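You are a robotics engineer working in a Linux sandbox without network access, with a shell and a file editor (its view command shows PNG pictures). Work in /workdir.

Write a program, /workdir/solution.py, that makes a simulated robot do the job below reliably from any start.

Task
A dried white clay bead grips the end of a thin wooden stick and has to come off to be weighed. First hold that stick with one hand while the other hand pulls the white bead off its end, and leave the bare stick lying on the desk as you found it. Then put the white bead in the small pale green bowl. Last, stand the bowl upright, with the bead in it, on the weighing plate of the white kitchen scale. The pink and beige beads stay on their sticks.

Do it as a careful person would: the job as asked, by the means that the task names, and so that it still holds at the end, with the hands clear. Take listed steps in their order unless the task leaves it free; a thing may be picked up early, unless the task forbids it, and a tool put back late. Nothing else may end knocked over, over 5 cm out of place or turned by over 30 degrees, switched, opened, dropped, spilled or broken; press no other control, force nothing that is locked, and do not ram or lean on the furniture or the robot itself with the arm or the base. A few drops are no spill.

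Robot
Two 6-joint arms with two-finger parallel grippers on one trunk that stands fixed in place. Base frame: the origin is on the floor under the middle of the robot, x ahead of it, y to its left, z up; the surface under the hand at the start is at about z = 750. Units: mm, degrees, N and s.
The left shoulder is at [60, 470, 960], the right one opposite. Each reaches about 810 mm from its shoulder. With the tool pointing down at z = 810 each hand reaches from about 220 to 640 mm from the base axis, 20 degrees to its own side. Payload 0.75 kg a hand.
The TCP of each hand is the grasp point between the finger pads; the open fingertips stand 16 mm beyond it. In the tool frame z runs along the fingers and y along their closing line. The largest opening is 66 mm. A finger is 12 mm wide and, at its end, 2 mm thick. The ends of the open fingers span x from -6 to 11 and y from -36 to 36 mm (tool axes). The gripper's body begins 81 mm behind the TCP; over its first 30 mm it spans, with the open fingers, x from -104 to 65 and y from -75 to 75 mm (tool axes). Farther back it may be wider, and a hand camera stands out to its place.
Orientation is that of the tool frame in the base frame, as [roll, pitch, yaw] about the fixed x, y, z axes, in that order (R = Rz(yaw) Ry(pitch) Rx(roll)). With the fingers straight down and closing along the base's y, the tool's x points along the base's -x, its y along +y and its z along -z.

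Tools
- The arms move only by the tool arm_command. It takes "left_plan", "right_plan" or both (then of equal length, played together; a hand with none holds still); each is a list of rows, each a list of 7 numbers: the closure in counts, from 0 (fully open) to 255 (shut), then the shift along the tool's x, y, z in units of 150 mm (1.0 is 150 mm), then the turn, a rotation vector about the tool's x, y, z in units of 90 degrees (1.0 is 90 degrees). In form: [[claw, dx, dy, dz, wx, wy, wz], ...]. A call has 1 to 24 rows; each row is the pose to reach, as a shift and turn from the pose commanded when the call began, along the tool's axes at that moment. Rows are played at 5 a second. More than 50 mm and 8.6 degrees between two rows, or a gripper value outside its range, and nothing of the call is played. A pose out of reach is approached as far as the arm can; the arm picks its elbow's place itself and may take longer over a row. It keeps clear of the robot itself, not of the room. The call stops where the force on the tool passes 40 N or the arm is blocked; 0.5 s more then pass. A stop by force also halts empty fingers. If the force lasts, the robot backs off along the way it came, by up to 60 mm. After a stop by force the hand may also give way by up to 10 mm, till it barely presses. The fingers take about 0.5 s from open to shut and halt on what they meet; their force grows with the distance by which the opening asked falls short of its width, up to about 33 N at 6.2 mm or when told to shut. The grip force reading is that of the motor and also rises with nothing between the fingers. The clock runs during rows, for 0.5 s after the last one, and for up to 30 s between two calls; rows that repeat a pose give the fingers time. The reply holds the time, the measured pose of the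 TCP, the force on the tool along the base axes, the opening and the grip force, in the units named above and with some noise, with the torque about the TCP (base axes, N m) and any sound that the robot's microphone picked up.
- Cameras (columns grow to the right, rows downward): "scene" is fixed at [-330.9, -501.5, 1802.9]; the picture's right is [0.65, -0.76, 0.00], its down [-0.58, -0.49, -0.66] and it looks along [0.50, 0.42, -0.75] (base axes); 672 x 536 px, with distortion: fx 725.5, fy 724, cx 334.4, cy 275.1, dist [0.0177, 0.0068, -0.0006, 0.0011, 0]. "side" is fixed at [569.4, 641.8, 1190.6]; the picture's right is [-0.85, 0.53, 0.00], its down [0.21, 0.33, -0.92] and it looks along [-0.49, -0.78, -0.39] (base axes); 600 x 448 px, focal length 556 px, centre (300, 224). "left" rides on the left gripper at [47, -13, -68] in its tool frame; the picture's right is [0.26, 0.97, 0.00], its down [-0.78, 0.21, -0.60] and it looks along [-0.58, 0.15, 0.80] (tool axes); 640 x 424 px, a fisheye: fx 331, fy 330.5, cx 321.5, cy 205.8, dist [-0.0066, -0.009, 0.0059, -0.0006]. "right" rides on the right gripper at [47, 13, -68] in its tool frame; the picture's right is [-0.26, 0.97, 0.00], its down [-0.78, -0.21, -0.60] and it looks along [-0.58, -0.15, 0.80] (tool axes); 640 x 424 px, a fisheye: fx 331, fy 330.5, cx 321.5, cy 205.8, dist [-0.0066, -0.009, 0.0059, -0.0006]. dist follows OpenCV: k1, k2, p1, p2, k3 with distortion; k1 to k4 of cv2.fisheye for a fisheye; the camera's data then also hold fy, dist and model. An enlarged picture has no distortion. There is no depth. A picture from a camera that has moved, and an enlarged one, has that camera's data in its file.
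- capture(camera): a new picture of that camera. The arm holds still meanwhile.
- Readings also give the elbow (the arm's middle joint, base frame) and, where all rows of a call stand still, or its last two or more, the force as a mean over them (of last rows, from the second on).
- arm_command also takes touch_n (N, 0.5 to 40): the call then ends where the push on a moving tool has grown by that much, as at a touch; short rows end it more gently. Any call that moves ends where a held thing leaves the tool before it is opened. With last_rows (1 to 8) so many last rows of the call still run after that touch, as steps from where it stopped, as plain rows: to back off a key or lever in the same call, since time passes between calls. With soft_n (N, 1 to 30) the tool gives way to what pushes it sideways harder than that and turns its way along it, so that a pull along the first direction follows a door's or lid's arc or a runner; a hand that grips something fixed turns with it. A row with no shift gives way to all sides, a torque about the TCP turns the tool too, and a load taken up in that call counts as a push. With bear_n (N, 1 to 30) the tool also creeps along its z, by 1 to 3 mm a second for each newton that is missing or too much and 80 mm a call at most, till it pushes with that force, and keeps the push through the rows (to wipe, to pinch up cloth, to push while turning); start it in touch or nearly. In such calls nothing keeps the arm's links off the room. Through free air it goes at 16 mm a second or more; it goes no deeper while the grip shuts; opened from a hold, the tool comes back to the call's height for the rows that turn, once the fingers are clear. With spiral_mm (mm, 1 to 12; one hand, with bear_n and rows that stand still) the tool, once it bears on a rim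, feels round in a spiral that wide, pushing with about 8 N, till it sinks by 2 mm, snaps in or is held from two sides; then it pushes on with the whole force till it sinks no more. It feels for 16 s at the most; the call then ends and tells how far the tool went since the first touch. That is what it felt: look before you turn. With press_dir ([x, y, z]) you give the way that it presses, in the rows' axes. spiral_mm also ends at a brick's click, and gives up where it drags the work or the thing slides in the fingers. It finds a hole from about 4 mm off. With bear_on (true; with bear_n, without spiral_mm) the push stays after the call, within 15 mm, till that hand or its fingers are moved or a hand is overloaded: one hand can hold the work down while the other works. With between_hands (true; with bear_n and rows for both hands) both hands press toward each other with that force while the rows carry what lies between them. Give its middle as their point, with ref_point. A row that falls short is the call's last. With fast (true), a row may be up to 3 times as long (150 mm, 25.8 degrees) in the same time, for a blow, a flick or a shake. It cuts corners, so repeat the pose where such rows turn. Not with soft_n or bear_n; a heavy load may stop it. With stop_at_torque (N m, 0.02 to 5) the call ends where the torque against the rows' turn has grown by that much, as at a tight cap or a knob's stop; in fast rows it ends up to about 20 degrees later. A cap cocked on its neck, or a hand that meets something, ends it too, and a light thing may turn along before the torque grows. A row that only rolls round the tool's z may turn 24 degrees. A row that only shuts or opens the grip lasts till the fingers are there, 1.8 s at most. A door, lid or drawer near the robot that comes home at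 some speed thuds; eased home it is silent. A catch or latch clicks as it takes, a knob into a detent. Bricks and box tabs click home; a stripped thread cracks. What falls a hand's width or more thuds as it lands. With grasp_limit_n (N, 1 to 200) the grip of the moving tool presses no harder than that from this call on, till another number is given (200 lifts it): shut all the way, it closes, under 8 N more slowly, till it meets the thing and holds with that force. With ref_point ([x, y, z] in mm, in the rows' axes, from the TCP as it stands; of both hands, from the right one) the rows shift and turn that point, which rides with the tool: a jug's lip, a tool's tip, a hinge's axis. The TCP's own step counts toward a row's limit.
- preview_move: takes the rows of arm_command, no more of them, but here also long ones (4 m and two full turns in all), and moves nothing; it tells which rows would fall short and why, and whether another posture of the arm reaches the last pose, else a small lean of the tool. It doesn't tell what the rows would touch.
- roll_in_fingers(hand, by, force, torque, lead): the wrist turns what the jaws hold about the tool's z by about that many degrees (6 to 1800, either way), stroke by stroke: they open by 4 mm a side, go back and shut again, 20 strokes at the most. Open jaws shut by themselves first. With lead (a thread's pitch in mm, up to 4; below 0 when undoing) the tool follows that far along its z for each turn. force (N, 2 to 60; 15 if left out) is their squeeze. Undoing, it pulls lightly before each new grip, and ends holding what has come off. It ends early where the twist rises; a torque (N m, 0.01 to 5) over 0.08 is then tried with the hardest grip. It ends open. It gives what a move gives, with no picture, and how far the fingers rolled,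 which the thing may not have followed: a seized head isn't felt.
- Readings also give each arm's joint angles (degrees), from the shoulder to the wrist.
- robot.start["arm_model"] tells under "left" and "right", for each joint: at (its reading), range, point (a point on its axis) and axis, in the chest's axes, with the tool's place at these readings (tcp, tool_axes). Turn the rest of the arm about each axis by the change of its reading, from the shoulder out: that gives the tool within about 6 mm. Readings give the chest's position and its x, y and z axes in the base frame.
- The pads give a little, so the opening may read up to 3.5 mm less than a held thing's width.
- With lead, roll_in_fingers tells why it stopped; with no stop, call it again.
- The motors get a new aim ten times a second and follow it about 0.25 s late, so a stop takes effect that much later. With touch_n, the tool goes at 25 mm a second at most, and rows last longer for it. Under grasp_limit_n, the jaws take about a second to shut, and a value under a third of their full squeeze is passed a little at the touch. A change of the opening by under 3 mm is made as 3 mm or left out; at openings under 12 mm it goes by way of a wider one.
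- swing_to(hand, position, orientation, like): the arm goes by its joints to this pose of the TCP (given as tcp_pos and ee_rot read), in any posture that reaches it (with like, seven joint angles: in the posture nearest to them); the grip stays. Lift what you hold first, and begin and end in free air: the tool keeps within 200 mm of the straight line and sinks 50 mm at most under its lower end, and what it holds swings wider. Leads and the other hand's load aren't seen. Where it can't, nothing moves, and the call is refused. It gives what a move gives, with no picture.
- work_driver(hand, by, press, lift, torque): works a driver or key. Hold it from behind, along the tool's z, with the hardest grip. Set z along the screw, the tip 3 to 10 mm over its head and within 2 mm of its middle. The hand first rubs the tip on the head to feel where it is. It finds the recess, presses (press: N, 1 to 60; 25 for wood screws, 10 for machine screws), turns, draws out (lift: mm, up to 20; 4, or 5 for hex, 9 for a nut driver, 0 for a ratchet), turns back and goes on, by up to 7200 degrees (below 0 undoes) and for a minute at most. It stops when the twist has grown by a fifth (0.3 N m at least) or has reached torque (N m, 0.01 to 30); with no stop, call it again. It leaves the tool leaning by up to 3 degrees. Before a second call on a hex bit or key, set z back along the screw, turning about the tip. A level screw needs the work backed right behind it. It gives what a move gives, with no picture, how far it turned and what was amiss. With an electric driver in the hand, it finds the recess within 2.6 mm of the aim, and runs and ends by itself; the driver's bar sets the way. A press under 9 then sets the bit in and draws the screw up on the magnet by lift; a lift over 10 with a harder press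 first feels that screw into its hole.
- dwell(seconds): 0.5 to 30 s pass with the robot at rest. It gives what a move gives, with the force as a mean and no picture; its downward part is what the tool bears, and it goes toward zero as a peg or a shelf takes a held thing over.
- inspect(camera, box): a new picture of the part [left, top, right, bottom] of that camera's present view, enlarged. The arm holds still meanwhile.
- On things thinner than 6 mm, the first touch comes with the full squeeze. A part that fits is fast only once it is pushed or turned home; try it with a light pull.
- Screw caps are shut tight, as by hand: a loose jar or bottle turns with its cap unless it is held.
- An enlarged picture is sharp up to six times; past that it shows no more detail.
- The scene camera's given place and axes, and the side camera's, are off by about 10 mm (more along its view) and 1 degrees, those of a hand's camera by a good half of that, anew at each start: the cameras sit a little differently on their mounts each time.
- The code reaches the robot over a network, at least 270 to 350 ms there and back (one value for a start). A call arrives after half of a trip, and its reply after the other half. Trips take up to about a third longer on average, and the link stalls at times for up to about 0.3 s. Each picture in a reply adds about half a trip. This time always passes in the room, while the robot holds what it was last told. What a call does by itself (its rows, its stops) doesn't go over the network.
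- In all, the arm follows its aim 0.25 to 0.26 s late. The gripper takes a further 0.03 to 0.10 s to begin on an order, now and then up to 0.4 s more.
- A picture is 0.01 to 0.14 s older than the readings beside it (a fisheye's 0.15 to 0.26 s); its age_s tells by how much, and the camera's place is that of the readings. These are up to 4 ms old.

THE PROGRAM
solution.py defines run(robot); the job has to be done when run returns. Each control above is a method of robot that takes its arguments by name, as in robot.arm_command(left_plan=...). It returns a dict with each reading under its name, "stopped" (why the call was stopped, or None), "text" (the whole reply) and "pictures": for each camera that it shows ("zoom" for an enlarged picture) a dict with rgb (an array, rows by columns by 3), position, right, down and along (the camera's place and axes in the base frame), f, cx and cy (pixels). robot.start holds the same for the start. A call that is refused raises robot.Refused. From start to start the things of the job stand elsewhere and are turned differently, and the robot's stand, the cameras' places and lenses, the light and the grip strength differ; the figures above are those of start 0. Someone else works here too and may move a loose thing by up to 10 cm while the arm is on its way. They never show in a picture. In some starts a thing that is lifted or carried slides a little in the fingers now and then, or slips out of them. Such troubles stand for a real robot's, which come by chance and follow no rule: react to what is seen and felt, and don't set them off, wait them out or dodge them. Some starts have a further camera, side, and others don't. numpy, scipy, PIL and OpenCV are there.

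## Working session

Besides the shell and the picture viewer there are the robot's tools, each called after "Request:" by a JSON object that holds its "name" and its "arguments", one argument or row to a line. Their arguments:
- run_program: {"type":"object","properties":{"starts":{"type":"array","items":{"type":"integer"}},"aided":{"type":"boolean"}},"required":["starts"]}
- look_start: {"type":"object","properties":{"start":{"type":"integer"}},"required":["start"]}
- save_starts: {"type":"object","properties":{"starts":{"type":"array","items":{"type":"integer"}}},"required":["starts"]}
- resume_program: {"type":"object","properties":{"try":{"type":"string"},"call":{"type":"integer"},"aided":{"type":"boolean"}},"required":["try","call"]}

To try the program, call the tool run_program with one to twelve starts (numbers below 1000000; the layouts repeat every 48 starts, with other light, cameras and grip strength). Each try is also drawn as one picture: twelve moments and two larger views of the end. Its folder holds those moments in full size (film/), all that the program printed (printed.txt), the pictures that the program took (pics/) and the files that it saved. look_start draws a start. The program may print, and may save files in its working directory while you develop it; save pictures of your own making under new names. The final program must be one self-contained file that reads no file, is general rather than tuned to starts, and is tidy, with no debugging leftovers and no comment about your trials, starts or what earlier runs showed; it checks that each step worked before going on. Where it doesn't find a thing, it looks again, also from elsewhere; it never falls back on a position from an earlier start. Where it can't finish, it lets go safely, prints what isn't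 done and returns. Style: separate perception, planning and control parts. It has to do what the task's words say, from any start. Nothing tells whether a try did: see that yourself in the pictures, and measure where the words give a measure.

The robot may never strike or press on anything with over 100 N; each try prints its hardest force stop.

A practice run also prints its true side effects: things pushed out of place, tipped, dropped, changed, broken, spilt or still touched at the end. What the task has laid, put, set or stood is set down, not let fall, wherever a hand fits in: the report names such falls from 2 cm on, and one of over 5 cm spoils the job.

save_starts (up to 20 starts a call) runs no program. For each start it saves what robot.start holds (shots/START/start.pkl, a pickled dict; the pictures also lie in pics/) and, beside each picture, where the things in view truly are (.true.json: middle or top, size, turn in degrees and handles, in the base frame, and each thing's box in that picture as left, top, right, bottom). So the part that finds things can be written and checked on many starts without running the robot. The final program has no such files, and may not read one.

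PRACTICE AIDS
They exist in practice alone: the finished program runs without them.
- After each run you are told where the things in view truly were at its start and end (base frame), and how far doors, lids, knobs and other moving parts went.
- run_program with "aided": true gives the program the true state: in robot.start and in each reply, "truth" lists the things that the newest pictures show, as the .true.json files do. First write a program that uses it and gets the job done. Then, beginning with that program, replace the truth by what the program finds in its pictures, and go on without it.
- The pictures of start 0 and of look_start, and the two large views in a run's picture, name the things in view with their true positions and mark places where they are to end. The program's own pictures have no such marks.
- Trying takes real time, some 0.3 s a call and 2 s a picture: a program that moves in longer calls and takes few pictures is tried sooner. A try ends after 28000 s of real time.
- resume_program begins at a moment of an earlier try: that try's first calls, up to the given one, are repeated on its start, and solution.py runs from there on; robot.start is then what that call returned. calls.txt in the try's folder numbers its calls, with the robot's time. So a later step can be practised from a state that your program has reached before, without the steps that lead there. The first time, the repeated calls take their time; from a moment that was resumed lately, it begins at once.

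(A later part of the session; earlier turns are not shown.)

View /workdir/runs/008_start0/film.png

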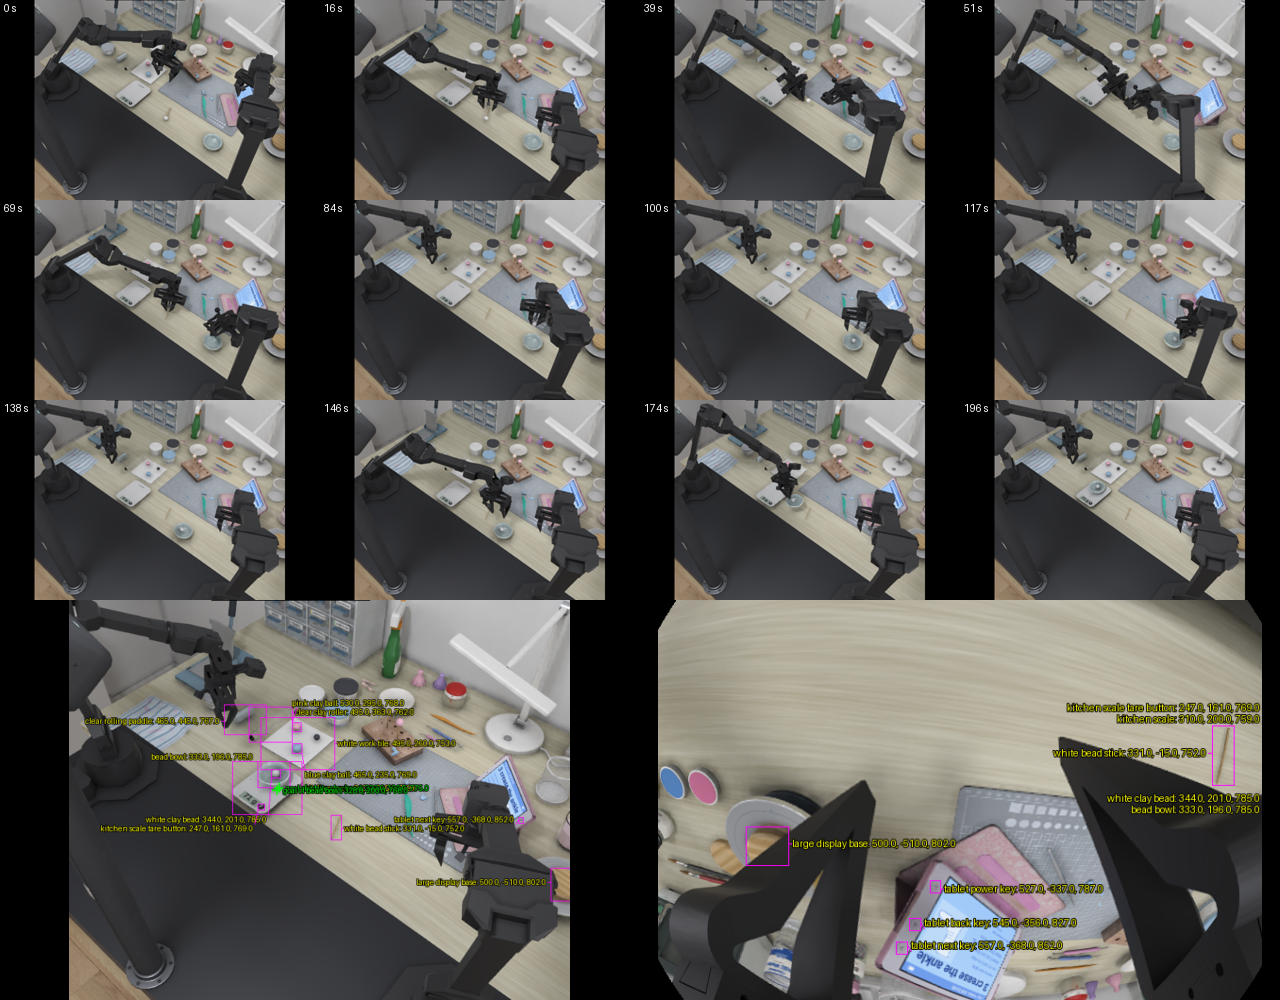

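Request:
{"name": "run_program", "arguments": {
  "starts": [1,2,3,4,5,6,7,8,9,10,11,12]
}}

```text
start 1: the program ran to its end; ended at 148 s after 88 calls; force stops 0; side effects: stick/cap is still touched; picture: runs/009_start1/film.png
truly, at the start (base frame, mm): white bead stick middle [333.0, 36.0, 756.0], turned -90.0 degrees; white clay bead middle [296.0, 21.0, 760.0], turned -90.0 degrees; bead bowl top [227.0, -106.0, 757.0], turned 165.0 degrees; bead bowl middle [227.0, -106.0, 767.0], turned 165.0 degrees; kitchen scale pan top [328.0, 250.0, 768.0], turned -90.0 degrees; kitchen scale tare button middle [247.0, 211.0, 769.0], slid to -0.0 (shut 0.0, open 2.0); kitchen scale middle [310.0, 250.0, 759.0], turned -90.0 degrees; blue clay ball middle [465.0, 285.0, 769.0]; clay trimming middle [455.0, -44.0, 754.0], turned -90.0 degrees; green modelling tool middle [483.0, -78.0, 756.0], turned 37.0 degrees; white work tile middle [495.0, 310.0, 753.0], turned -88.0 degrees; black clay ball middle [538.0, 275.0, 765.0]; lamp head middle [652.0, -140.0, 1115.0], turned to 15.0 degrees (shut 0.0, open 30.0); pink clay ball middle [530.0, 345.0, 768.0]; steel detail rod middle [544.0, -120.0, 756.0], turned 36.0 degrees; smooth clay boot middle [613.0, 61.0, 783.0]
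truly, at the end (base frame, mm): white bead stick middle [331.0, 35.0, 752.0], turned -69.0 degrees; white clay bead middle [301.0, -340.0, 929.0], turned 35.0 degrees; bead bowl top [227.0, -106.0, 757.0], turned 165.0 degrees; bead bowl middle [227.0, -106.0, 767.0], turned 165.0 degrees; kitchen scale pan top [328.0, 250.0, 768.0], turned -90.0 degrees; kitchen scale middle [310.0, 250.0, 759.0], turned -90.0 degrees; kitchen scale tare button middle [247.0, 211.0, 769.0], slid to -0.0 (shut 0.0, open 2.0); blue clay ball middle [465.0, 285.0, 769.0]; white work tile middle [495.0, 310.0, 753.0], turned -88.0 degrees; clear clay roller middle [495.0, 413.0, 762.0], turned -89.0 degrees; tablet back key middle [545.0, -306.0, 827.0], slid to -0.0 (shut 0.0, open 1.0); large display base middle [500.0, -460.0, 802.0], turned -90.0 degrees; tablet next key middle [557.0, -318.0, 852.0], slid to -0.0 (shut 0.0, open 1.0); tablet power key middle [527.0, -287.0, 787.0], slid to -0.0 (shut 0.0, open 1.0); turntable plate middle [500.0, -460.0, 791.0], turned to -0.0 degrees (shut 0.0, open 360.0); pink clay ball middle [530.0, 345.0, 768.0]
truly, parts that move: kitchen scale tare button slides from 0 (shut) to 2 (open) mm: -0 at the start, -0 to -0 on the way, -0 at the end; lamp head turns from 0 (shut) to 30 (open) degrees: 15 at the start, 15 to 15 on the way, 15 at the end; tablet back key slides from 0 (shut) to 1 (open) mm: -0 at the start, -0 to -0 on the way, -0 at the end; tablet next key slides from 0 (shut) to 1 (open) mm: -0 at the start, -0 to -0 on the way, -0 at the end; turntable plate turns from 0 (shut) to 360 (open) degrees: -0 at the start, -0 to -0 on the way, -0 at the end; tablet holder turns from 0 (shut) to -45 (open) degrees: 0.1 at the start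, 0.1 to 0.1 on the way, 0.1 at the end; tablet power key slides from 0 (shut) to 1 (open) mm: -0 at the start, -0 to -0 on the way, -0 at the end
 -0.1] F [-4.8, -14.7, -0.4] w 17.3 q [ 65 -57  93   0  55 -30]
   72 see bowl [ 231.3 -102.3  780.6] h 0.0 fit 0.50 out 0.41 [-0.7  0.4]
   73 mv t=125 r [230.  -83.8 823. ] e [ 0.4 -0.9  0.4] dq [-0.1 -0.2  0.3  0.1 -0.3 -0.1] F [-4.9, -13.5, 2.4] w 17.3 q [ 66 -53  91   0  52 -29]
   74 MISS bowl [ 229.3 -116.3  783. ] [ 247.4 -126.6  782.1] fit 0.47 out 0.00
While trying to put the bead in the bowl: the bowl went out of sight.
   75 mv t=127 r [229.4 -82.2 834. ] e [-0.6  1.6 -1. ] dq [ 0.2  0.4 -0.5 -0.   0.3  0.1] F [-0.4, -3.4, -9.8] w 17.3 q [ 66 -54  90   0  55 -29]
   76 mv t=129 r [ 231.3 -103.5  905.5] e [ 0.5 -0.  -0.1] dq [-0.1  0.2 -0.3  0.1  0.4 -0.6] F [-2.0, -1.3, -9.0] w 17.3 q [ 65 -64  89   0  65  -1]
   77 see bowl [ 236.  -103.5  781.6] h 0.0 fit 0.68 out 0.58 [-1.3  3.4]
   78 mv t=132 r [235.8 -89.4 853.2] e [0.7 1.6 1.6] dq [-0.  -0.1 -0.1  0.  -0.2  0.3] F [1.1, 2.1, 6.9] w 17.3 q [ 65 -57  90   0  56 -29]
   79 MISS bowl [ 232.  -107.5  783. ] [ 253.  -100.   731.8] fit 0.55 out 0.39
While trying to put the bead in the bowl: the bowl went out of sight.
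   80 mv t=135 r [ 234.1 -104.8  907. ] e [-1.4 -0.2  0.4] dq [ 0.2 -0.1  0.1 -0.1  0.1  0.1] F [-1.2, -1.6, -8.8] w 17.3 q [ 65 -64  89   0  65   0]
   81 see bowl [ 235.9 -103.9  781.7] h 0.0 fit 0.68 out 0.58 [-1.1  4.1]
   82 mv t=138 r [234.5 -91.6 852.7] e [-0.4 -0.2  1. ] dq [ 0.  -0.2  0.   0.   0.1  0.6] F [0.2, 1.9, 5.0] w 17.3 q [ 65 -57  90   0  57 -28]
   83 MISS bowl [ 231.9 -110.9  783. ] [ 230.3 -103.7  784.2] fit 0.54 out 0.24
While trying to put the bead in the bowl: the bowl went out of sight.
   84 mv t=141 r [ 234.8 -105.   905.5] e [-0.5  0.  -1.2] dq [-0.1  0.2 -0.1  0.3  0.2 -0.7] F [-1.7, -2.4, -10.1] w 17.3 q [ 64 -64  89   0  65  -1]
   85 see bowl [ 235.8 -103.7  781.3] h 0.0 fit 0.67 out 0.56 [-1.8  3.8]
   86 mv t=144 r [236.9 -91.  851.7] e [2.  0.3 0.4] dq [-0.2 -0.1  0.  -0.  -0.3 -0. ] F [1.6, 4.1, 6.4] w 17.3 q [ 65 -57  90   0  56 -29]
   87 MISS bowl [ 231.8 -110.7  783. ] [ 241.8 -121.2  781.5] fit 0.54 out 0.08
While trying to put the bead in the bowl: the bowl went out of sight.
Not done: put the bead in the bowl.
Not done: stand the bowl on the scale.
   88 mv t=148 l [309.8 338.  928.9] e [-0.2 -0.4 -1.1] dq [ 0.1 -0.2  0.5 -0.2 -0.7  0.3] F [-8.4, 5.6, -0.7] w 66.0 q [-28 -87 115   0  62   0]
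   88 mv t=148 r [ 307.9 -336.9  928.3] e [-2.1  1.5 -1.7] dq [ 0.1 -0.   0.4  0.6 -0.4 -0.6] F [7.4, 5.1, -4.6] w 17.3 q [ 28 -87 115   1  63  -1]

start 2: the program ran to its end; ended at 167 s after 99 calls; force stops 0; side effects: none; picture: runs/009_start2/film.png
truly, at the start (base frame, mm): white bead stick middle [333.0, -14.0, 756.0], turned -90.0 degrees; white clay bead middle [296.0, -29.0, 760.0], turned -90.0 degrees; bead bowl top [238.0, -203.0, 757.0], turned -28.0 degrees; bead bowl middle [238.0, -203.0, 767.0], turned -28.0 degrees; kitchen scale pan top [328.0, 200.0, 768.0], turned -90.0 degrees; tablet next key middle [557.0, -368.0, 852.0], slid to -0.0 (shut 0.0, open 1.0); tablet back key middle [545.0, -356.0, 827.0], slid to -0.0 (shut 0.0, open 1.0); lamp head middle [652.0, -190.0, 1115.0], turned to 15.0 degrees (shut 0.0, open 30.0); tablet power key middle [527.0, -337.0, 787.0], slid to -0.0 (shut 0.0, open 1.0); white tablet middle [608.0, -294.0, 818.0], turned -136.0 degrees; kitchen scale tare button middle [247.0, 161.0, 769.0], slid to -0.0 (shut 0.0, open 2.0); tablet holder middle [611.0, -297.0, 817.0], turned to 0.1 degrees (shut 0.0, open -45.0); steel detail rod middle [544.0, -170.0, 756.0], turned 36.0 degrees; green modelling tool middle [483.0, -128.0, 756.0], turned 37.0 degrees; kitchen scale middle [310.0, 200.0, 759.0], turned -90.0 degrees; pink tablet case middle [578.0, -262.0, 756.0], turned -136.0 degrees
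truly, at the end (base frame, mm): white bead stick middle [331.0, -13.0, 752.0], turned -69.0 degrees; white clay bead middle [250.0, -146.0, 767.0], turned 146.0 degrees; bead bowl top [237.0, -152.0, 757.0], turned -25.0 degrees; bead bowl middle [237.0, -152.0, 767.0], turned -25.0 degrees; kitchen scale pan top [328.0, 200.0, 768.0], turned -90.0 degrees; kitchen scale middle [310.0, 200.0, 759.0], turned -90.0 degrees; blue clay ball middle [465.0, 235.0, 769.0]; kitchen scale tare button middle [247.0, 161.0, 769.0], slid to -0.0 (shut 0.0, open 2.0); clear clay roller middle [495.0, 363.0, 762.0], turned -89.0 degrees; clear rolling paddle middle [465.0, 445.0, 767.0], turned -94.0 degrees; tablet back key middle [545.0, -356.0, 827.0], slid to -0.0 (shut 0.0, open 1.0); tablet next key middle [557.0, -368.0, 852.0], slid to -0.0 (shut 0.0, open 1.0); tablet power key middle [527.0, -337.0, 787.0], slid to -0.0 (shut 0.0, open 1.0); white work tile middle [495.0, 260.0, 753.0], turned -88.0 degrees; pink clay ball middle [530.0, 295.0, 768.0]; large display base middle [500.0, -510.0, 802.0], turned -90.0 degrees
truly, parts that move: tablet next key slides from 0 (shut) to 1 (open) mm: -0 at the start, -0 to -0 on the way, -0 at the end; tablet back key slides from 0 (shut) to 1 (open) mm: -0 at the start, -0 to -0 on the way, -0 at the end; lamp head turns from 0 (shut) to 30 (open) degrees: 15 at the start, 15 to 15 on the way, 15 at the end; tablet power key slides from 0 (shut) to 1 (open) mm: -0 at the start, -0 to -0 on the way, -0 at the end; kitchen scale tare button slides from 0 (shut) to 2 (open) mm: -0 at the start, -0 to -0 on the way, -0 at the end; tablet holder turns from 0 (shut) to -45 (open) degrees: 0.1 at the start, 0.1 to 0.1 on the way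, 0.1 at the end; turntable plate turns from 0 (shut) to 360 (open) degrees: -0 at the start, -0 to -0 on the way, -0 at the end
5.613742087105641), score=0.7083333333333334, normal=array([0., 0., 1.]))
While trying to stand the bowl on the scale: out of reach.
   89 mv t=152 l [320.8 206.7 893. ] e [-0.5  2.   1. ] dq [ 0.2 -0.4  0.3 -0.   0.1  0.5] F [-9.2, 8.3, -1.1] w 65.8 q [-45 -69  99   0  60   1]
   90 see scale [322.2 204.  766.9] h 5.7 fit 0.61 out 0.72 [0. 0.]
scale Sighting(p=array([322.2, 204. , 766.9]), heading=np.float64(5.656416544610072), score=0.7166666666666667, normal=array([0., 0., 1.]))
While trying to stand the bowl on the scale: out of reach.
   91 mv t=155 l [321.7 205.2 891.8] e [ 0.4  0.3 -0.1] dq [ 0.   0.1 -0.1  0.1  0.1 -0.2] F [-9.8, 11.0, -0.1] w 65.8 q [-45 -68  99   0  60   0]
   92 see scale [322.4 203.7 767.3] h 5.6 fit 0.60 out 0.71 [0. 0.]
scale Sighting(p=array([322.4, 203.7, 767.3]), heading=np.float64(5.614207324800088), score=0.7083333333333334, normal=array([0., 0., 1.]))
While trying to stand the bowl on the scale: out of reach.
   93 mv t=158 l [321.8 202.6 892.8] e [ 0.3 -2.   0.5] dq [-0.1  0.  -0.2 -0.2 -0.2  0.1] F [0.1, 1.3, -7.0] w 65.8 q [-45 -68  98   0  59   0]
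   94 see scale [321.9 203.6 767.1] h 5.6 fit 0.56 out 0.69 [0. 0.]
scale Sighting(p=array([321.9, 203.6, 767.1]), heading=np.float64(5.620824880655172), score=0.6916666666666667, normal=array([0., 0., 1.]))
While trying to stand the bowl on the scale: out of reach.
   95 mv t=161 l [319.5 204.6 891.3] e [-1.6  0.1 -0.8] dq [-0.2 -0.   0.2 -0.   0.  -0.1] F [11.2, -11.5, -3.2] w 65.8 q [-46 -68  99   0  60   0]
   96 see scale [322.2 204.1 766.8] h 5.7 fit 0.61 out 0.72 [0. 0.]
scale Sighting(p=array([322.2, 204.1, 766.8]), heading=np.float64(5.674524398794268), score=0.725, normal=array([0., 0., 1.]))
While trying to stand the bowl on the scale: out of reach.
   97 mv t=164 l [323.  206.4 892. ] e [1.7 1.4 0.2] dq [ 0.3 -0.1  0.1  0.1 -0.2  0.4] F [-2.5, -0.1, -7.5] w 65.8 q [-45 -68  99   0  59   0]
   98 see scale [322.2 203.6 767.3] h 5.6 fit 0.58 out 0.70 [0. 0.]
scale Sighting(p=array([322.2, 203.6, 767.3]), heading=np.float64(5.622786983754155), score=0.7, normal=array([0., 0., 1.]))
While trying to stand the bowl on the scale: out of reach.
Not done: stand the bowl on the scale.
   99 mv t=167 l [310.6 335.5 931.5] e [ 0.6 -2.9  1.5] dq [-0.2  0.3 -0.6 -0.4  0.4 -0.1] F [12.2, -7.8, -0.5] w 65.8 q [-28 -87 113   0  64   0]
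   99 mv t=167 r [ 309.4 -338.   929.7] e [-0.6  0.4 -0.3] dq [0.1 0.  0.  0.  0.  0.3] F [-8.7, -6.0, -1.3] w 66.0 q [ 28 -87 114   0  63   0]

start 3: the program ran to its end; ended at 197 s after 119 calls; force stops 0; side effects: none; picture: runs/009_start3/film.png
truly, at the start (base frame, mm): white bead stick middle [333.0, 36.0, 756.0], turned -90.0 degrees; white clay bead middle [296.0, 21.0, 760.0], turned -90.0 degrees; bead bowl top [240.0, -196.0, 757.0], turned 138.0 degrees; bead bowl middle [240.0, -196.0, 767.0], turned 138.0 degrees; kitchen scale pan top [328.0, 250.0, 768.0], turned -90.0 degrees; green modelling tool middle [483.0, -78.0, 756.0], turned 37.0 degrees; clay trimming middle [455.0, -44.0, 754.0], turned -90.0 degrees; tablet back key middle [545.0, -306.0, 827.0], slid to -0.0 (shut 0.0, open 1.0); steel detail rod middle [544.0, -120.0, 756.0], turned 36.0 degrees; tablet next key middle [557.0, -318.0, 852.0], slid to -0.0 (shut 0.0, open 1.0); tablet power key middle [527.0, -287.0, 787.0], slid to -0.0 (shut 0.0, open 1.0); white tablet middle [608.0, -244.0, 818.0], turned -136.0 degrees; big clay offcut middle [552.0, -77.0, 755.0]; tablet holder middle [611.0, -247.0, 817.0], turned to 0.1 degrees (shut 0.0, open -45.0); kitchen scale tare button middle [247.0, 211.0, 769.0], slid to -0.0 (shut 0.0, open 2.0); clay trimming middle [551.0, -59.0, 753.0], turned -90.0 degrees
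truly, at the end (base frame, mm): white bead stick middle [332.0, 35.0, 752.0], turned 111.0 degrees; white clay bead middle [318.0, 255.0, 785.0], turned -31.0 degrees; bead bowl top [329.0, 254.0, 775.0], turned -124.0 degrees; bead bowl middle [329.0, 254.0, 785.0], turned -124.0 degrees; kitchen scale pan top [328.0, 250.0, 768.0], turned -90.0 degrees; kitchen scale middle [310.0, 250.0, 759.0], turned -90.0 degrees; kitchen scale tare button middle [247.0, 211.0, 769.0], slid to -0.0 (shut 0.0, open 2.0); blue clay ball middle [465.0, 285.0, 769.0]; large display base middle [500.0, -460.0, 802.0], turned -90.0 degrees; white work tile middle [495.0, 310.0, 753.0], turned -88.0 degrees; tablet back key middle [545.0, -306.0, 827.0], slid to -0.0 (shut 0.0, open 1.0); tablet next key middle [557.0, -318.0, 852.0], slid to -0.0 (shut 0.0, open 1.0); clear clay roller middle [495.0, 413.0, 762.0], turned -89.0 degrees; turntable plate middle [500.0, -460.0, 791.0], turned to -0.0 degrees (shut 0.0, open 360.0); tablet power key middle [527.0, -287.0, 787.0], slid to -0.0 (shut 0.0, open 1.0); pink clay ball middle [530.0, 345.0, 768.0]
truly, parts that move: tablet back key slides from 0 (shut) to 1 (open) mm: -0 at the start, -0 to -0 on the way, -0 at the end; tablet next key slides from 0 (shut) to 1 (open) mm: -0 at the start, -0 to -0 on the way, -0 at the end; tablet power key slides from 0 (shut) to 1 (open) mm: -0 at the start, -0 to -0 on the way, -0 at the end; tablet holder turns from 0 (shut) to -45 (open) degrees: 0.1 at the start, 0.1 to 0.1 on the way, 0.1 at the end; kitchen scale tare button slides from 0 (shut) to 2 (open) mm: -0 at the start, -0 to -0 on the way, -0 at the end; turntable plate turns from 0 (shut) to 360 (open) degrees: -0 at the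 start, -0 to -0 on the way, -0 at the end
77777777777777, normal=array([-0., -0.,  1.])) Sighting(p=array([ 248.5, -154.2,  781.5]), heading=0.0, score=0.6888888888888889, normal=array([ 0., -0.,  1.]))
   97 mv t=160 l [ 245.4 -113.   786.5] e [0.1 0.1 0. ] dq [ 0.1  0.1 -0.2 -0.3  0.3  0.2] F [-7.1, 20.8, 3.5] w 22.4 q [-70 -24  45  -7  54 113]
   98 grip left (0,) w 4.2 g 32.4
  101 mv t=166 l [ 244.1 -114.8  805.1] e [-1.1 -0.3 -0.4] dq [-0.1  0.1 -0.  -0.1  0.   0.1] F [0.0, -0.7, -10.1] w 4.2 q [-71 -26  44  -7  56 113]
held [ 3.8 35.4 17.6] [ 3.7 36.3 17. ] 0.45555555555555555 [ 1.2 -0.9 57. ] [ 0.3 -1.5 57. ]
  104 mv t=175 l [271.2  91.7 811. ] e [ 0.6 -2.1  5.5] dq [ 0.2 -0.9  0.2 -0.6 -0.5  0.8] F [5.7, -16.2, -7.6] w 4.2 q [-68 -52  94  22  46  -3]
  105 mv t=176 l [272.2  91.3 823.7] e [ 1.  -0.4  0.2] dq [ 0.1  0.  -0.1  0.1 -0.1 -0.3] F [-1.1, 0.2, -10.5] w 4.2 q [-68 -54  93  22  47  -2]
  107 mv t=180 l [289.5 242.  824.9] e [ 0.1 -0.6  1.4] dq [ 0.1 -0.3  0.1 -0.2 -0.2  0.5] F [-6.6, 9.9, 1.6] w 4.2 q [-54 -71 121  27  34   5]
held [ 4.5 36.3 17.9] [ 3.7 36.3 17. ] 0.26666666666666666 [ 1.3  1.1 57. ]
  110 mv t=183 l [290.2 241.8 807. ] e [ 0.8 -0.8  2.5] dq [-0.2 -0.4 -0.   0.6  0.3 -0.9] F [-3.1, -1.2, 16.3] w 4.2 q [-54 -67 122  30  31   0]
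  111 mv t=184 l [290.5 241.4 806.8] e [ 1.1 -1.2  5.3] dq [-0.3 -0.9 -0.   0.6  0.6 -1. ] F [-3.5, 1.2, 19.7] w 4.2 q [-54 -67 122  31  30   0]
  113 grip left (18,) w 18.2 g 0.0
  114 mv t=189 l [279.2 240.9 846.4] e [1.2 0.8 1. ] dq [ 0.1 -0.3  0.2  0.6 -0.2 -0.9] F [1.7, 0.1, -11.7] w 18.2 q [-56 -75 122  26  38   3]
  115 grip left (66.0,) w 65.9 g 0.3
  116 mv t=192 l [289.1 248.4 918.1] e [-3.3 -0.7 -1.2] dq [-0.7 -0.1  0.4  0.3 -0.1 -0.7] F [0.3, -1.0, -10.0] w 65.9 q [-53 -84 115  19  52  17]
  117 see bowl [331.1 256.1 802. ] h 0.0 fit 0.68 out 0.66 [-0.1 -0.9]
  117 see white bead [316.5 258.4 796.5] h 0.0 fit 0.76 out 0.67 [0. 0.]
bowl Sighting(p=array([331.1, 256.1, 802. ]), heading=0.0, score=0.6555555555555556, normal=array([-0., -0.,  1.])) bead Sighting(p=array([316.5, 258.4, 796.5]), heading=0.0, score=0.6666666666666666, normal=array([0., 0., 1.]))
  118 MISS scale [332.  248.8 768. ] [330.  251.7 767.3] fit 0.17 out 0.53
scale None
  119 mv t=197 l [311.9 337.4 931. ] e [ 1.9 -1.   1. ] dq [ 0.2  0.2 -0.5 -0.3  0.1  0.4] F [3.3, -2.4, -7.2] w 65.9 q [-28 -87 114   0  63   0]
  119 mv t=197 r [ 310.2 -337.7  930.3] e [0.2 0.7 0.3] dq [ 0.1 -0.1  0.  -0.  -0.1  0.1] F [-8.9, -5.5, -1.9] w 65.6 q [ 28 -87 114   0  63   0]

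start 4: the program ran to its end; ended at 161 s after 93 calls; force stops 0; side effects: none; picture: runs/009_start4/film.png
truly, at the start (base frame, mm): white bead stick middle [333.0, 36.0, 756.0], turned -90.0 degrees; white clay bead middle [296.0, 21.0, 760.0], turned -90.0 degrees; bead bowl top [320.0, -66.0, 757.0], turned -175.0 degrees; bead bowl middle [320.0, -66.0, 767.0], turned -175.0 degrees; kitchen scale pan top [328.0, 250.0, 768.0], turned -90.0 degrees; green modelling tool middle [483.0, -78.0, 756.0], turned 37.0 degrees; pointed clay offcut middle [485.0, 21.0, 755.0]; kitchen scale tare button middle [247.0, 211.0, 769.0], slid to -0.0 (shut 0.0, open 2.0); steel detail rod middle [544.0, -120.0, 756.0], turned 36.0 degrees; lamp head middle [652.0, -140.0, 1115.0], turned to 15.0 degrees (shut 0.0, open 30.0); kitchen scale middle [310.0, 250.0, 759.0], turned -90.0 degrees; big clay offcut middle [552.0, -77.0, 755.0]; creased clay boot middle [553.0, -28.0, 758.0]; grey craft mat middle [565.0, -49.0, 751.0], turned -90.0 degrees; clay trimming middle [574.0, -41.0, 754.0], turned -90.0 degrees; tablet back key middle [545.0, -306.0, 827.0], slid to -0.0 (shut 0.0, open 1.0)
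truly, at the end (base frame, mm): white bead stick middle [330.0, 35.0, 752.0], turned -68.0 degrees; white clay bead middle [321.0, 263.0, 786.0], turned 66.0 degrees; bead bowl top [328.0, 249.0, 775.0], turned -142.0 degrees; bead bowl middle [328.0, 249.0, 785.0], turned -142.0 degrees; kitchen scale pan top [328.0, 250.0, 768.0], turned -90.0 degrees; kitchen scale middle [310.0, 250.0, 759.0], turned -90.0 degrees; kitchen scale tare button middle [247.0, 211.0, 769.0], slid to -0.0 (shut 0.0, open 2.0); blue clay ball middle [465.0, 285.0, 769.0]; tablet back key middle [545.0, -306.0, 827.0], slid to -0.0 (shut 0.0, open 1.0); white work tile middle [495.0, 310.0, 753.0], turned -88.0 degrees; large display base middle [500.0, -460.0, 802.0], turned -90.0 degrees; tablet next key middle [557.0, -318.0, 852.0], slid to -0.0 (shut 0.0, open 1.0); clear clay roller middle [495.0, 413.0, 762.0], turned -89.0 degrees; turntable plate middle [500.0, -460.0, 791.0], turned to -0.0 degrees (shut 0.0, open 360.0); tablet power key middle [527.0, -287.0, 787.0], slid to -0.0 (shut 0.0, open 1.0); pink clay ball middle [530.0, 345.0, 768.0]
truly, parts that move: kitchen scale tare button slides from 0 (shut) to 2 (open) mm: -0 at the start, -0 to -0 on the way, -0 at the end; lamp head turns from 0 (shut) to 30 (open) degrees: 15 at the start, 15 to 15 on the way, 15 at the end; tablet back key slides from 0 (shut) to 1 (open) mm: -0 at the start, -0 to -0 on the way, -0 at the end; tablet power key slides from 0 (shut) to 1 (open) mm: -0 at the start, -0 to -0 on the way, -0 at the end; turntable plate turns from 0 (shut) to 360 (open) degrees: -0 at the start, -0 to -0 on the way, -0 at the end; tablet holder turns from 0 (shut) to -45 (open) degrees: 0.1 at the start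, 0.1 to 0.1 on the way, 0.1 at the end; tablet next key slides from 0 (shut) to 1 (open) mm: -0 at the start, -0 to -0 on the way, -0 at the end
 -64.8, 784.9]), heading=0.0, score=0.8, normal=array([0., 0., 1.])) Sighting(p=array([321.8, -64.3, 784.6]), heading=0.0, score=0.6333333333333333, normal=array([0., 0., 1.]))
   72 mv t=126 l [345.4 -30.2 787.8] e [ 0.1 -0.  -0.1] dq [ 0.   0.3 -0.6  0.1  0.7 -0. ] F [-15.6, 20.9, 3.0] w 22.4 q [-54 -27  50 -20  61 -16]
   73 grip left (0,) w 4.2 g 33.0
   76 mv t=132 l [347.5 -30.8 805. ] e [ 0.8  0.  -0.5] dq [ 0.  -0.2  0.5 -0.  -0.7 -0.1] F [17.9, -23.3, -5.5] w 4.2 q [-54 -28  50 -19  62 -16]
held [  4.4 -36.5  14.9] [  4.8 -38.3  16. ] 0.5 [ 0.5  1.9 57. ] [ 0.5  0.4 57. ]
   78 mv t=137 l [336.2 140.3 812.2] e [ 0.7 -2.6  6.7] dq [ 0.1 -0.9  0.1 -1.4 -0.   1. ] F [12.7, -10.7, -7.7] w 3.8 q [-45 -57 103 -24  30 -36]
   79 mv t=138 l [335.2 141.  824.6] e [-1.   0.7  1.1] dq [ 0.1 -0.3  0.4 -0.8 -0.   1. ] F [-2.5, -0.2, -10.1] w 3.8 q [-45 -59 103 -23  31 -36]
   81 mv t=142 l [325.4 292.4 822.5] e [ 0.3 -0.2 -1. ] dq [-0.1  0.2  0.1 -0.1 -0.4 -0. ] F [0.7, -0.4, 5.4] w 3.8 q [-24 -71 124 -31  31  -8]
held [  4.5 -37.   16.8] [  4.8 -38.3  16. ] 0.35555555555555557 [-0.9  1.9 57. ]
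   84 mv t=145 l [325.9 292.2 805.4] e [ 0.8 -0.4  0.9] dq [ 0.  -0.1 -0.  -0.2 -0.   0.4] F [-1.0, 1.1, 9.8] w 3.8 q [-24 -68 125 -35  28  -3]
   85 mv t=146 l [326.5 292.3 805. ] e [ 1.4 -0.3  3.5] dq [ 0.2 -0.6 -0.1 -0.1  0.4  0.5] F [-1.4, 2.8, 15.3] w 3.8 q [-24 -68 125 -36  27  -2]
   87 grip left (18,) w 17.9 g 0.1
   88 mv t=152 l [325.5 304.1 844.5] e [ 0.1 -0.8  1.7] dq [-0.1 -0.3 -0.1  0.1  0.3  0.3] F [-2.3, -0.6, -11.0] w 17.9 q [-22 -76 125 -29  35  -8]
   89 grip left (66.0,) w 65.6 g 0.0
   90 mv t=156 l [318.7 291.4 919.5] e [-1.3  1.3 -1.5] dq [ 0.2 -0.3  0.8 -0.4 -0.6  0.4] F [-0.7, 1.5, -11.5] w 65.6 q [-25 -87 118 -21  49 -23]
   91 see bowl [328.4 248.4 800.9] h 0.0 fit 0.68 out 0.72 [-0.4  1. ]
   91 see white bead [321.2 261.8 784.9] h 0.0 fit 0.77 out 1.00 [0. 0.]
bowl Sighting(p=array([328.4, 248.4, 800.9]), heading=0.0, score=0.7222222222222222, normal=array([-0.,  0.,  1.])) bead Sighting(p=array([321.2, 261.8, 784.9]), heading=0.0, score=1.0, normal=array([0., 0., 1.]))
   92 MISS scale [283.6 246.9 768. ] [292.4 248.8 767.2] fit 0.16 out 0.68
scale None
   93 mv t=160 l [312.2 338.5 932.4] e [2.2 0.1 2.4] dq [ 0.2  0.  -0.5  0.   0.3 -0. ] F [2.6, 0.0, -7.8] w 65.6 q [-28 -87 114   0  63   0]
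   93 mv t=160 r [ 310.3 -338.7  928.5] e [ 0.3 -0.3 -1.5] dq [-0.3  0.   0.3  0.3 -0.5 -0.3] F [-9.9, -5.8, -2.7] w 65.9 q [ 27 -87 114   0  63   0]

start 5: the program ran to its end; ended at 199 s after 122 calls; force stops 0; side effects: none; picture: runs/009_start5/film.png
truly, at the start (base frame, mm): white bead stick middle [333.0, 86.0, 756.0], turned -90.0 degrees; white clay bead middle [296.0, 71.0, 760.0], turned -90.0 degrees; bead bowl top [267.0, -171.0, 757.0], turned 175.0 degrees; bead bowl middle [267.0, -171.0, 767.0], turned 175.0 degrees; kitchen scale pan top [328.0, 300.0, 768.0], turned -90.0 degrees; green modelling tool middle [483.0, -28.0, 756.0], turned 37.0 degrees; kitchen scale tare button middle [247.0, 261.0, 769.0], slid to -0.0 (shut 0.0, open 2.0); steel detail rod middle [544.0, -70.0, 756.0], turned 36.0 degrees; kitchen scale middle [310.0, 300.0, 759.0], turned -90.0 degrees; pointed clay offcut middle [485.0, 71.0, 755.0]; tablet power key middle [527.0, -237.0, 787.0], slid to -0.0 (shut 0.0, open 1.0); tablet back key middle [545.0, -256.0, 827.0], slid to -0.0 (shut 0.0, open 1.0); big clay offcut middle [552.0, -27.0, 755.0]; tablet next key middle [557.0, -268.0, 852.0], slid to -0.0 (shut 0.0, open 1.0); creased clay boot middle [553.0, 22.0, 758.0]; grey craft mat middle [565.0, 1.0, 751.0], turned -90.0 degrees
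truly, at the end (base frame, mm): white bead stick middle [331.0, 87.0, 752.0], turned -68.0 degrees; white clay bead middle [351.0, 308.0, 786.0], turned 41.0 degrees; bead bowl top [334.0, 306.0, 775.0], turned -168.0 degrees; bead bowl middle [334.0, 306.0, 785.0], turned -168.0 degrees; kitchen scale pan top [328.0, 300.0, 768.0], turned -90.0 degrees; kitchen scale middle [310.0, 300.0, 759.0], turned -90.0 degrees; kitchen scale tare button middle [247.0, 261.0, 769.0], slid to -0.0 (shut 0.0, open 2.0); blue clay ball middle [465.0, 335.0, 769.0]; large display base middle [500.0, -410.0, 802.0], turned -90.0 degrees; turntable plate middle [500.0, -410.0, 791.0], turned to -0.0 degrees (shut 0.0, open 360.0); white work tile middle [495.0, 360.0, 753.0], turned -88.0 degrees; modelling turntable middle [500.0, -410.0, 766.0], turned -90.0 degrees; tablet next key middle [557.0, -268.0, 852.0], slid to -0.0 (shut 0.0, open 1.0); tablet back key middle [545.0, -256.0, 827.0], slid to -0.0 (shut 0.0, open 1.0); tablet power key middle [527.0, -237.0, 787.0], slid to -0.0 (shut 0.0, open 1.0); pink clay ball middle [530.0, 395.0, 768.0]
truly, parts that move: kitchen scale tare button slides from 0 (shut) to 2 (open) mm: -0 at the start, -0 to -0 on the way, -0 at the end; tablet power key slides from 0 (shut) to 1 (open) mm: -0 at the start, -0 to -0 on the way, -0 at the end; tablet back key slides from 0 (shut) to 1 (open) mm: -0 at the start, -0 to -0 on the way, -0 at the end; tablet next key slides from 0 (shut) to 1 (open) mm: -0 at the start, -0 to -0 on the way, -0 at the end; turntable plate turns from 0 (shut) to 360 (open) degrees: -0 at the start, -0 to -0 on the way, -0 at the end
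  99 see bowl [ 267.2 -143.   776.8] h 0.0 fit 0.56 out 0.59 [-0.1 -1. ]
rim Sighting(p=array([ 266.9, -142.8,  777.5]), heading=0.0, score=0.7555555555555555, normal=array([-0., -0.,  1.])) Sighting(p=array([ 267.2, -143. ,  776.8]), heading=0.0, score=0.5888888888888889, normal=array([-0., -0.,  1.]))
  102 mv t=165 l [ 271.  -102.3  782.5] e [ 0.5 -0.5  1.2] dq [ 0.  -0.1 -0.1 -0.  -0.  -0.2] F [3.4, -5.4, 4.2] w 21.4 q [-68 -25  47  -8  52 -64]
  103 grip left (0,) w 3.1 g 32.9
  106 mv t=171 l [ 269.7 -102.3  799.2] e [-0.4  0.3 -0.5] dq [ 0.   0.2 -0.2 -0.2  0.4  0.3] F [-2.3, 3.2, -9.0] w 3.1 q [-68 -26  47  -8  54 -64]
held [  1.6 -37.3  14.5] [  2.8 -37.1  16.6] 0.4444444444444444 [ 0.8  0.6 57. ] [-0.1 -1.  57. ]
  108 mv t=177 l [306.5 192.  805.2] e [-0.7 -4.7  5.5] dq [ 0.1 -0.8  0.2 -3.3 -0.   2.8] F [9.8, -9.5, -7.2] w 2.7 q [-42 -63 116 -29  25 -27]
  109 mv t=178 l [306.1 191.2 818.8] e [-0.4 -0.8  1.1] dq [ 0.1 -0.2  0.3 -1.5 -0.3  1.7] F [-1.5, -1.2, -10.7] w 2.7 q [-42 -66 116 -28  27 -28]
  111 mv t=182 l [325.  344.8 817.6] e [-0.9 -0.7 -0.1] dq [-0.  -0.   0.1 -0.5  0.   0.1] F [-6.5, 1.8, 4.0] w 3.1 q [-15 -73 127 -31  32   1]
held [  1.6 -36.6  14.7] [  2.8 -37.1  16.6] 0.26666666666666666 [ 0.8  0.8 57. ]
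  114 mv t=185 l [327.  345.7 802.4] e [1.1 0.2 3.7] dq [ 0.1 -0.8  0.1  0.3  0.2 -0.1] F [1.2, 2.6, 17.5] w 3.1 q [-14 -70 128 -34  29   6]
  116 grip left (18,) w 17.9 g 0.0
  117 mv t=191 l [323.9 357.8 841.2] e [-0.1  0.2  0.6] dq [ 0.1 -0.2  0.1 -0.1 -0.   0.1] F [-2.7, -0.9, -11.5] w 17.9 q [-12 -78 127 -27  37  -1]
  118 grip left (66.0,) w 65.5 g 0.1
  119 mv t=195 l [322.  343.  913.8] e [-0.5  1.6 -0.4] dq [ 0.2 -0.1  0.2  0.1 -0.  -0. ] F [-0.6, 1.2, -10.4] w 65.5 q [-15 -89 121 -20  52 -14]
  120 see bowl [331.2 310.1 797.9] h 0.0 fit 0.70 out 0.82 [ 0.7 -0.8]
  120 see white bead [348.7 311.5 780.3] h 0.0 fit 0.84 out 1.00 [0. 0.]
bowl Sighting(p=array([331.2, 310.1, 797.9]), heading=0.0, score=0.8222222222222222, normal=array([ 0., -0.,  1.])) bead Sighting(p=array([348.7, 311.5, 780.3]), heading=0.0, score=1.0, normal=array([0., 0., 1.]))
  121 MISS scale [290.1 305.2 768. ] [289.1 303.8 764.4] fit 0.13 out 0.56
scale None
  122 mv t=199 l [310.4 338.9 928.1] e [ 0.4  0.5 -1.9] dq [ 0.1  0.5 -0.1  0.1  0.  -0.2] F [-10.3, 6.3, -3.9] w 65.5 q [-28 -87 114   0  63   0]
  122 mv t=199 r [ 310.5 -338.3  928.5] e [ 0.5  0.1 -1.5] dq [-0.1  0.2  0.1  0.1 -0.3  0. ] F [-9.1, -5.6, -0.9] w 65.9 q [ 28 -87 114   0  63   0]

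start 6: the program crashed; ended at 31 s after 15 calls; force stops 1, the hardest at 44 N; side effects: stick is still touched; picture: runs/009_start6/film.png
truly, at the start (base frame, mm): white bead stick middle [333.0, 36.0, 756.0], turned -90.0 degrees; white clay bead middle [296.0, 21.0, 760.0], turned -90.0 degrees; bead bowl top [347.0, -248.0, 757.0], turned 25.0 degrees; bead bowl middle [347.0, -248.0, 767.0], turned 25.0 degrees; kitchen scale pan top [328.0, 250.0, 768.0], turned -90.0 degrees; tablet next key middle [557.0, -318.0, 852.0], slid to -0.0 (shut 0.0, open 1.0); tablet back key middle [545.0, -306.0, 827.0], slid to -0.0 (shut 0.0, open 1.0); tablet power key middle [527.0, -287.0, 787.0], slid to -0.0 (shut 0.0, open 1.0); white tablet middle [608.0, -244.0, 818.0], turned -136.0 degrees; tablet holder middle [611.0, -247.0, 817.0], turned to 0.1 degrees (shut 0.0, open -45.0); kitchen scale tare button middle [247.0, 211.0, 769.0], slid to -0.0 (shut 0.0, open 2.0); kitchen scale middle [310.0, 250.0, 759.0], turned -90.0 degrees; tablet case stand middle [624.0, -261.0, 794.0], turned to 0.0 degrees (shut 0.0, open -40.0); lamp head middle [652.0, -140.0, 1115.0], turned to 15.0 degrees (shut 0.0, open 30.0); pink tablet case middle [578.0, -212.0, 756.0], turned -136.0 degrees; steel detail rod middle [544.0, -120.0, 756.0], turned 36.0 degrees
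truly, at the end (base frame, mm): white bead stick middle [330.0, 41.0, 788.0], turned -91.0 degrees; white clay bead middle [292.0, 26.0, 792.0], turned -91.0 degrees; bead bowl top [347.0, -248.0, 757.0], turned 25.0 degrees; bead bowl middle [347.0, -248.0, 767.0], turned 25.0 degrees; kitchen scale pan top [328.0, 250.0, 768.0], turned -90.0 degrees; clay trimming middle [455.0, -44.0, 754.0], turned -90.0 degrees; pointed clay offcut middle [485.0, 21.0, 755.0]; kitchen scale tare button middle [247.0, 211.0, 769.0], slid to -0.0 (shut 0.0, open 2.0); green modelling tool middle [483.0, -78.0, 756.0], turned 37.0 degrees; kitchen scale middle [310.0, 250.0, 759.0], turned -90.0 degrees; creased clay boot middle [553.0, -28.0, 758.0]; clay trimming middle [551.0, -59.0, 753.0], turned -90.0 degrees; big clay offcut middle [552.0, -77.0, 755.0]; grey craft mat middle [565.0, -49.0, 751.0], turned -90.0 degrees; tablet back key middle [545.0, -306.0, 827.0], slid to -0.0 (shut 0.0, open 1.0); tablet next key middle [557.0, -318.0, 852.0], slid to -0.0 (shut 0.0, open 1.0)
truly, parts that move: tablet next key slides from 0 (shut) to 1 (open) mm: -0 at the start, -0 to -0 on the way, -0 at the end; tablet back key slides from 0 (shut) to 1 (open) mm: -0 at the start, -0 to -0 on the way, -0 at the end; tablet power key slides from 0 (shut) to 1 (open) mm: -0 at the start, -0 to -0 on the way, -0 at the end; tablet holder turns from 0 (shut) to -45 (open) degrees: 0.1 at the start, 0.1 to 0.1 on the way, 0.1 at the end; kitchen scale tare button slides from 0 (shut) to 2 (open) mm: -0 at the start, -0 to -0 on the way, -0 at the end; tablet case stand turns from 0 (shut) to -40 (open) degrees: 0 at the start, 0 to 0 on the way, 0 at the end; lamp head turns from 0 (shut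) to 30 (open) degrees: 15 at the start, 15 to 15 on the way, 15 at the end; turntable plate turns from 0 (shut) to 360 (open) degrees: -0 at the start, -0 to -0 on the way, -0 at the end
  34.1 754.4] h 15.4 fit 0.84 out 1.00 [0. 0.]
    8 mv t=19 l [320.3  39.1 796.2] e [ 0.6 -0.2 -0.2] dq [ 0.   0.1 -0.2  0.1  0.2 -0. ] F [1.7, -3.9, 5.2] w 40.1 q [-59 -37  67   0  60 -74]
    9 see stick with the white bead [300.3  33.5 754.1] h 15.2 fit 0.82 out 1.00 [0. 0.]
   10 grip left (20,) w 19.9 g 0.1
   11 mv t=24 l [341.4  45.  774.1] e [-0.2  0.3  0.5] dq [ 0.  -0.1  0.1 -0.1  0.  -0.2] F [-9.9, 13.7, 4.5] w 19.9 q [-56 -34  65   0  59 -72]
   12 mv t=26 l [341.6  44.7 762.2] e [-0.  -0.   6.6] dq [ 0.1 -0.7 -0.1 -0.2  0.8  0.3] F [-2.7, 2.4, 16.2] w 21.1 q [-56 -32  65   0  57 -71]
   STOP 13 t: 27.1
left_tcp_pos: [342.2, 44.2, 761.5]
left_ee_rot: [-179.7, -0.1, -164.5]
left_force: [-1.5, 1.8, -1.3]
left_mean force: [-4.01, 4.83, 16.43]
left_ft_torque: [-0.31, -0.12, 0.03]
left_gripper_width: 4.8
left_grasp_force: 0.0
left_joint angles: [56.4, 46.3, 0.0, 76.6, 0.3, 56.9, 71.7]
left_elbow: [202.9, 255.0, 1124.0]
right_tcp_pos: [309.8, -338.4, 931.0]
right_ee_rot: [179.9, 0.4, -152.3]
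ri
While trying to pull the white bead off its stick: a move was stopped: stopped in row 1 (left hand): the force on the tool passed its limit at 44 N (the readings are from after the stop); the commanded pose is now the measured one.
   14 grip right (44,) w 43.9 g 0.0
   15 mv t=30 l [338.4  49.3 793.6] e [-3.1  4.1 -6.4] dq [-0.   0.5  0.4  0.   0.3  0.4] F [-1.4, 1.9, -8.3] w 2.6 q [-56 -36  65   0  62 -71]
Traceback (most recent call last):
  File "solution.py", line 1136, in run
    try: _run(Spy(robot))
         ~~~~^^^^^^^^^^^^
  File "solution.py", line 1095, in run
    Job(robot).run()
    ~~~~~~~~~~~~~~^^
  File "solution.py", line 835, in run
    self.steps[name]()
    ~~~~~~~~~~~~~~~~^^
  File "solution.py", line 948, in pull_bead
    self.motion.move({"left": holding_pose(self.bead_in_left),
                              ~~~~~~~~~~~~^^^^^^^^^^^^^^^^^^^
  File "solution.py", line 600, in holding_pose
    return placed(leaned(pointing_down(-90), 90, 30), bead_in_hand, PULL_POINT)
  File "solution.py", line 530, in placed
    return Pose(point - R @ tool_point, R)
                        ~~^~~~~~~~~~~~
ValueError: matmul: Input operand 1 does not have enough dimensions (has 0, gufunc core with signature (n?,k),(k,m?)->(n?,m?) requires 1)

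start 7: the program ran to its end; ended at 169 s after 101 calls; force stops 0; side effects: none; picture: runs/009_start7/film.png
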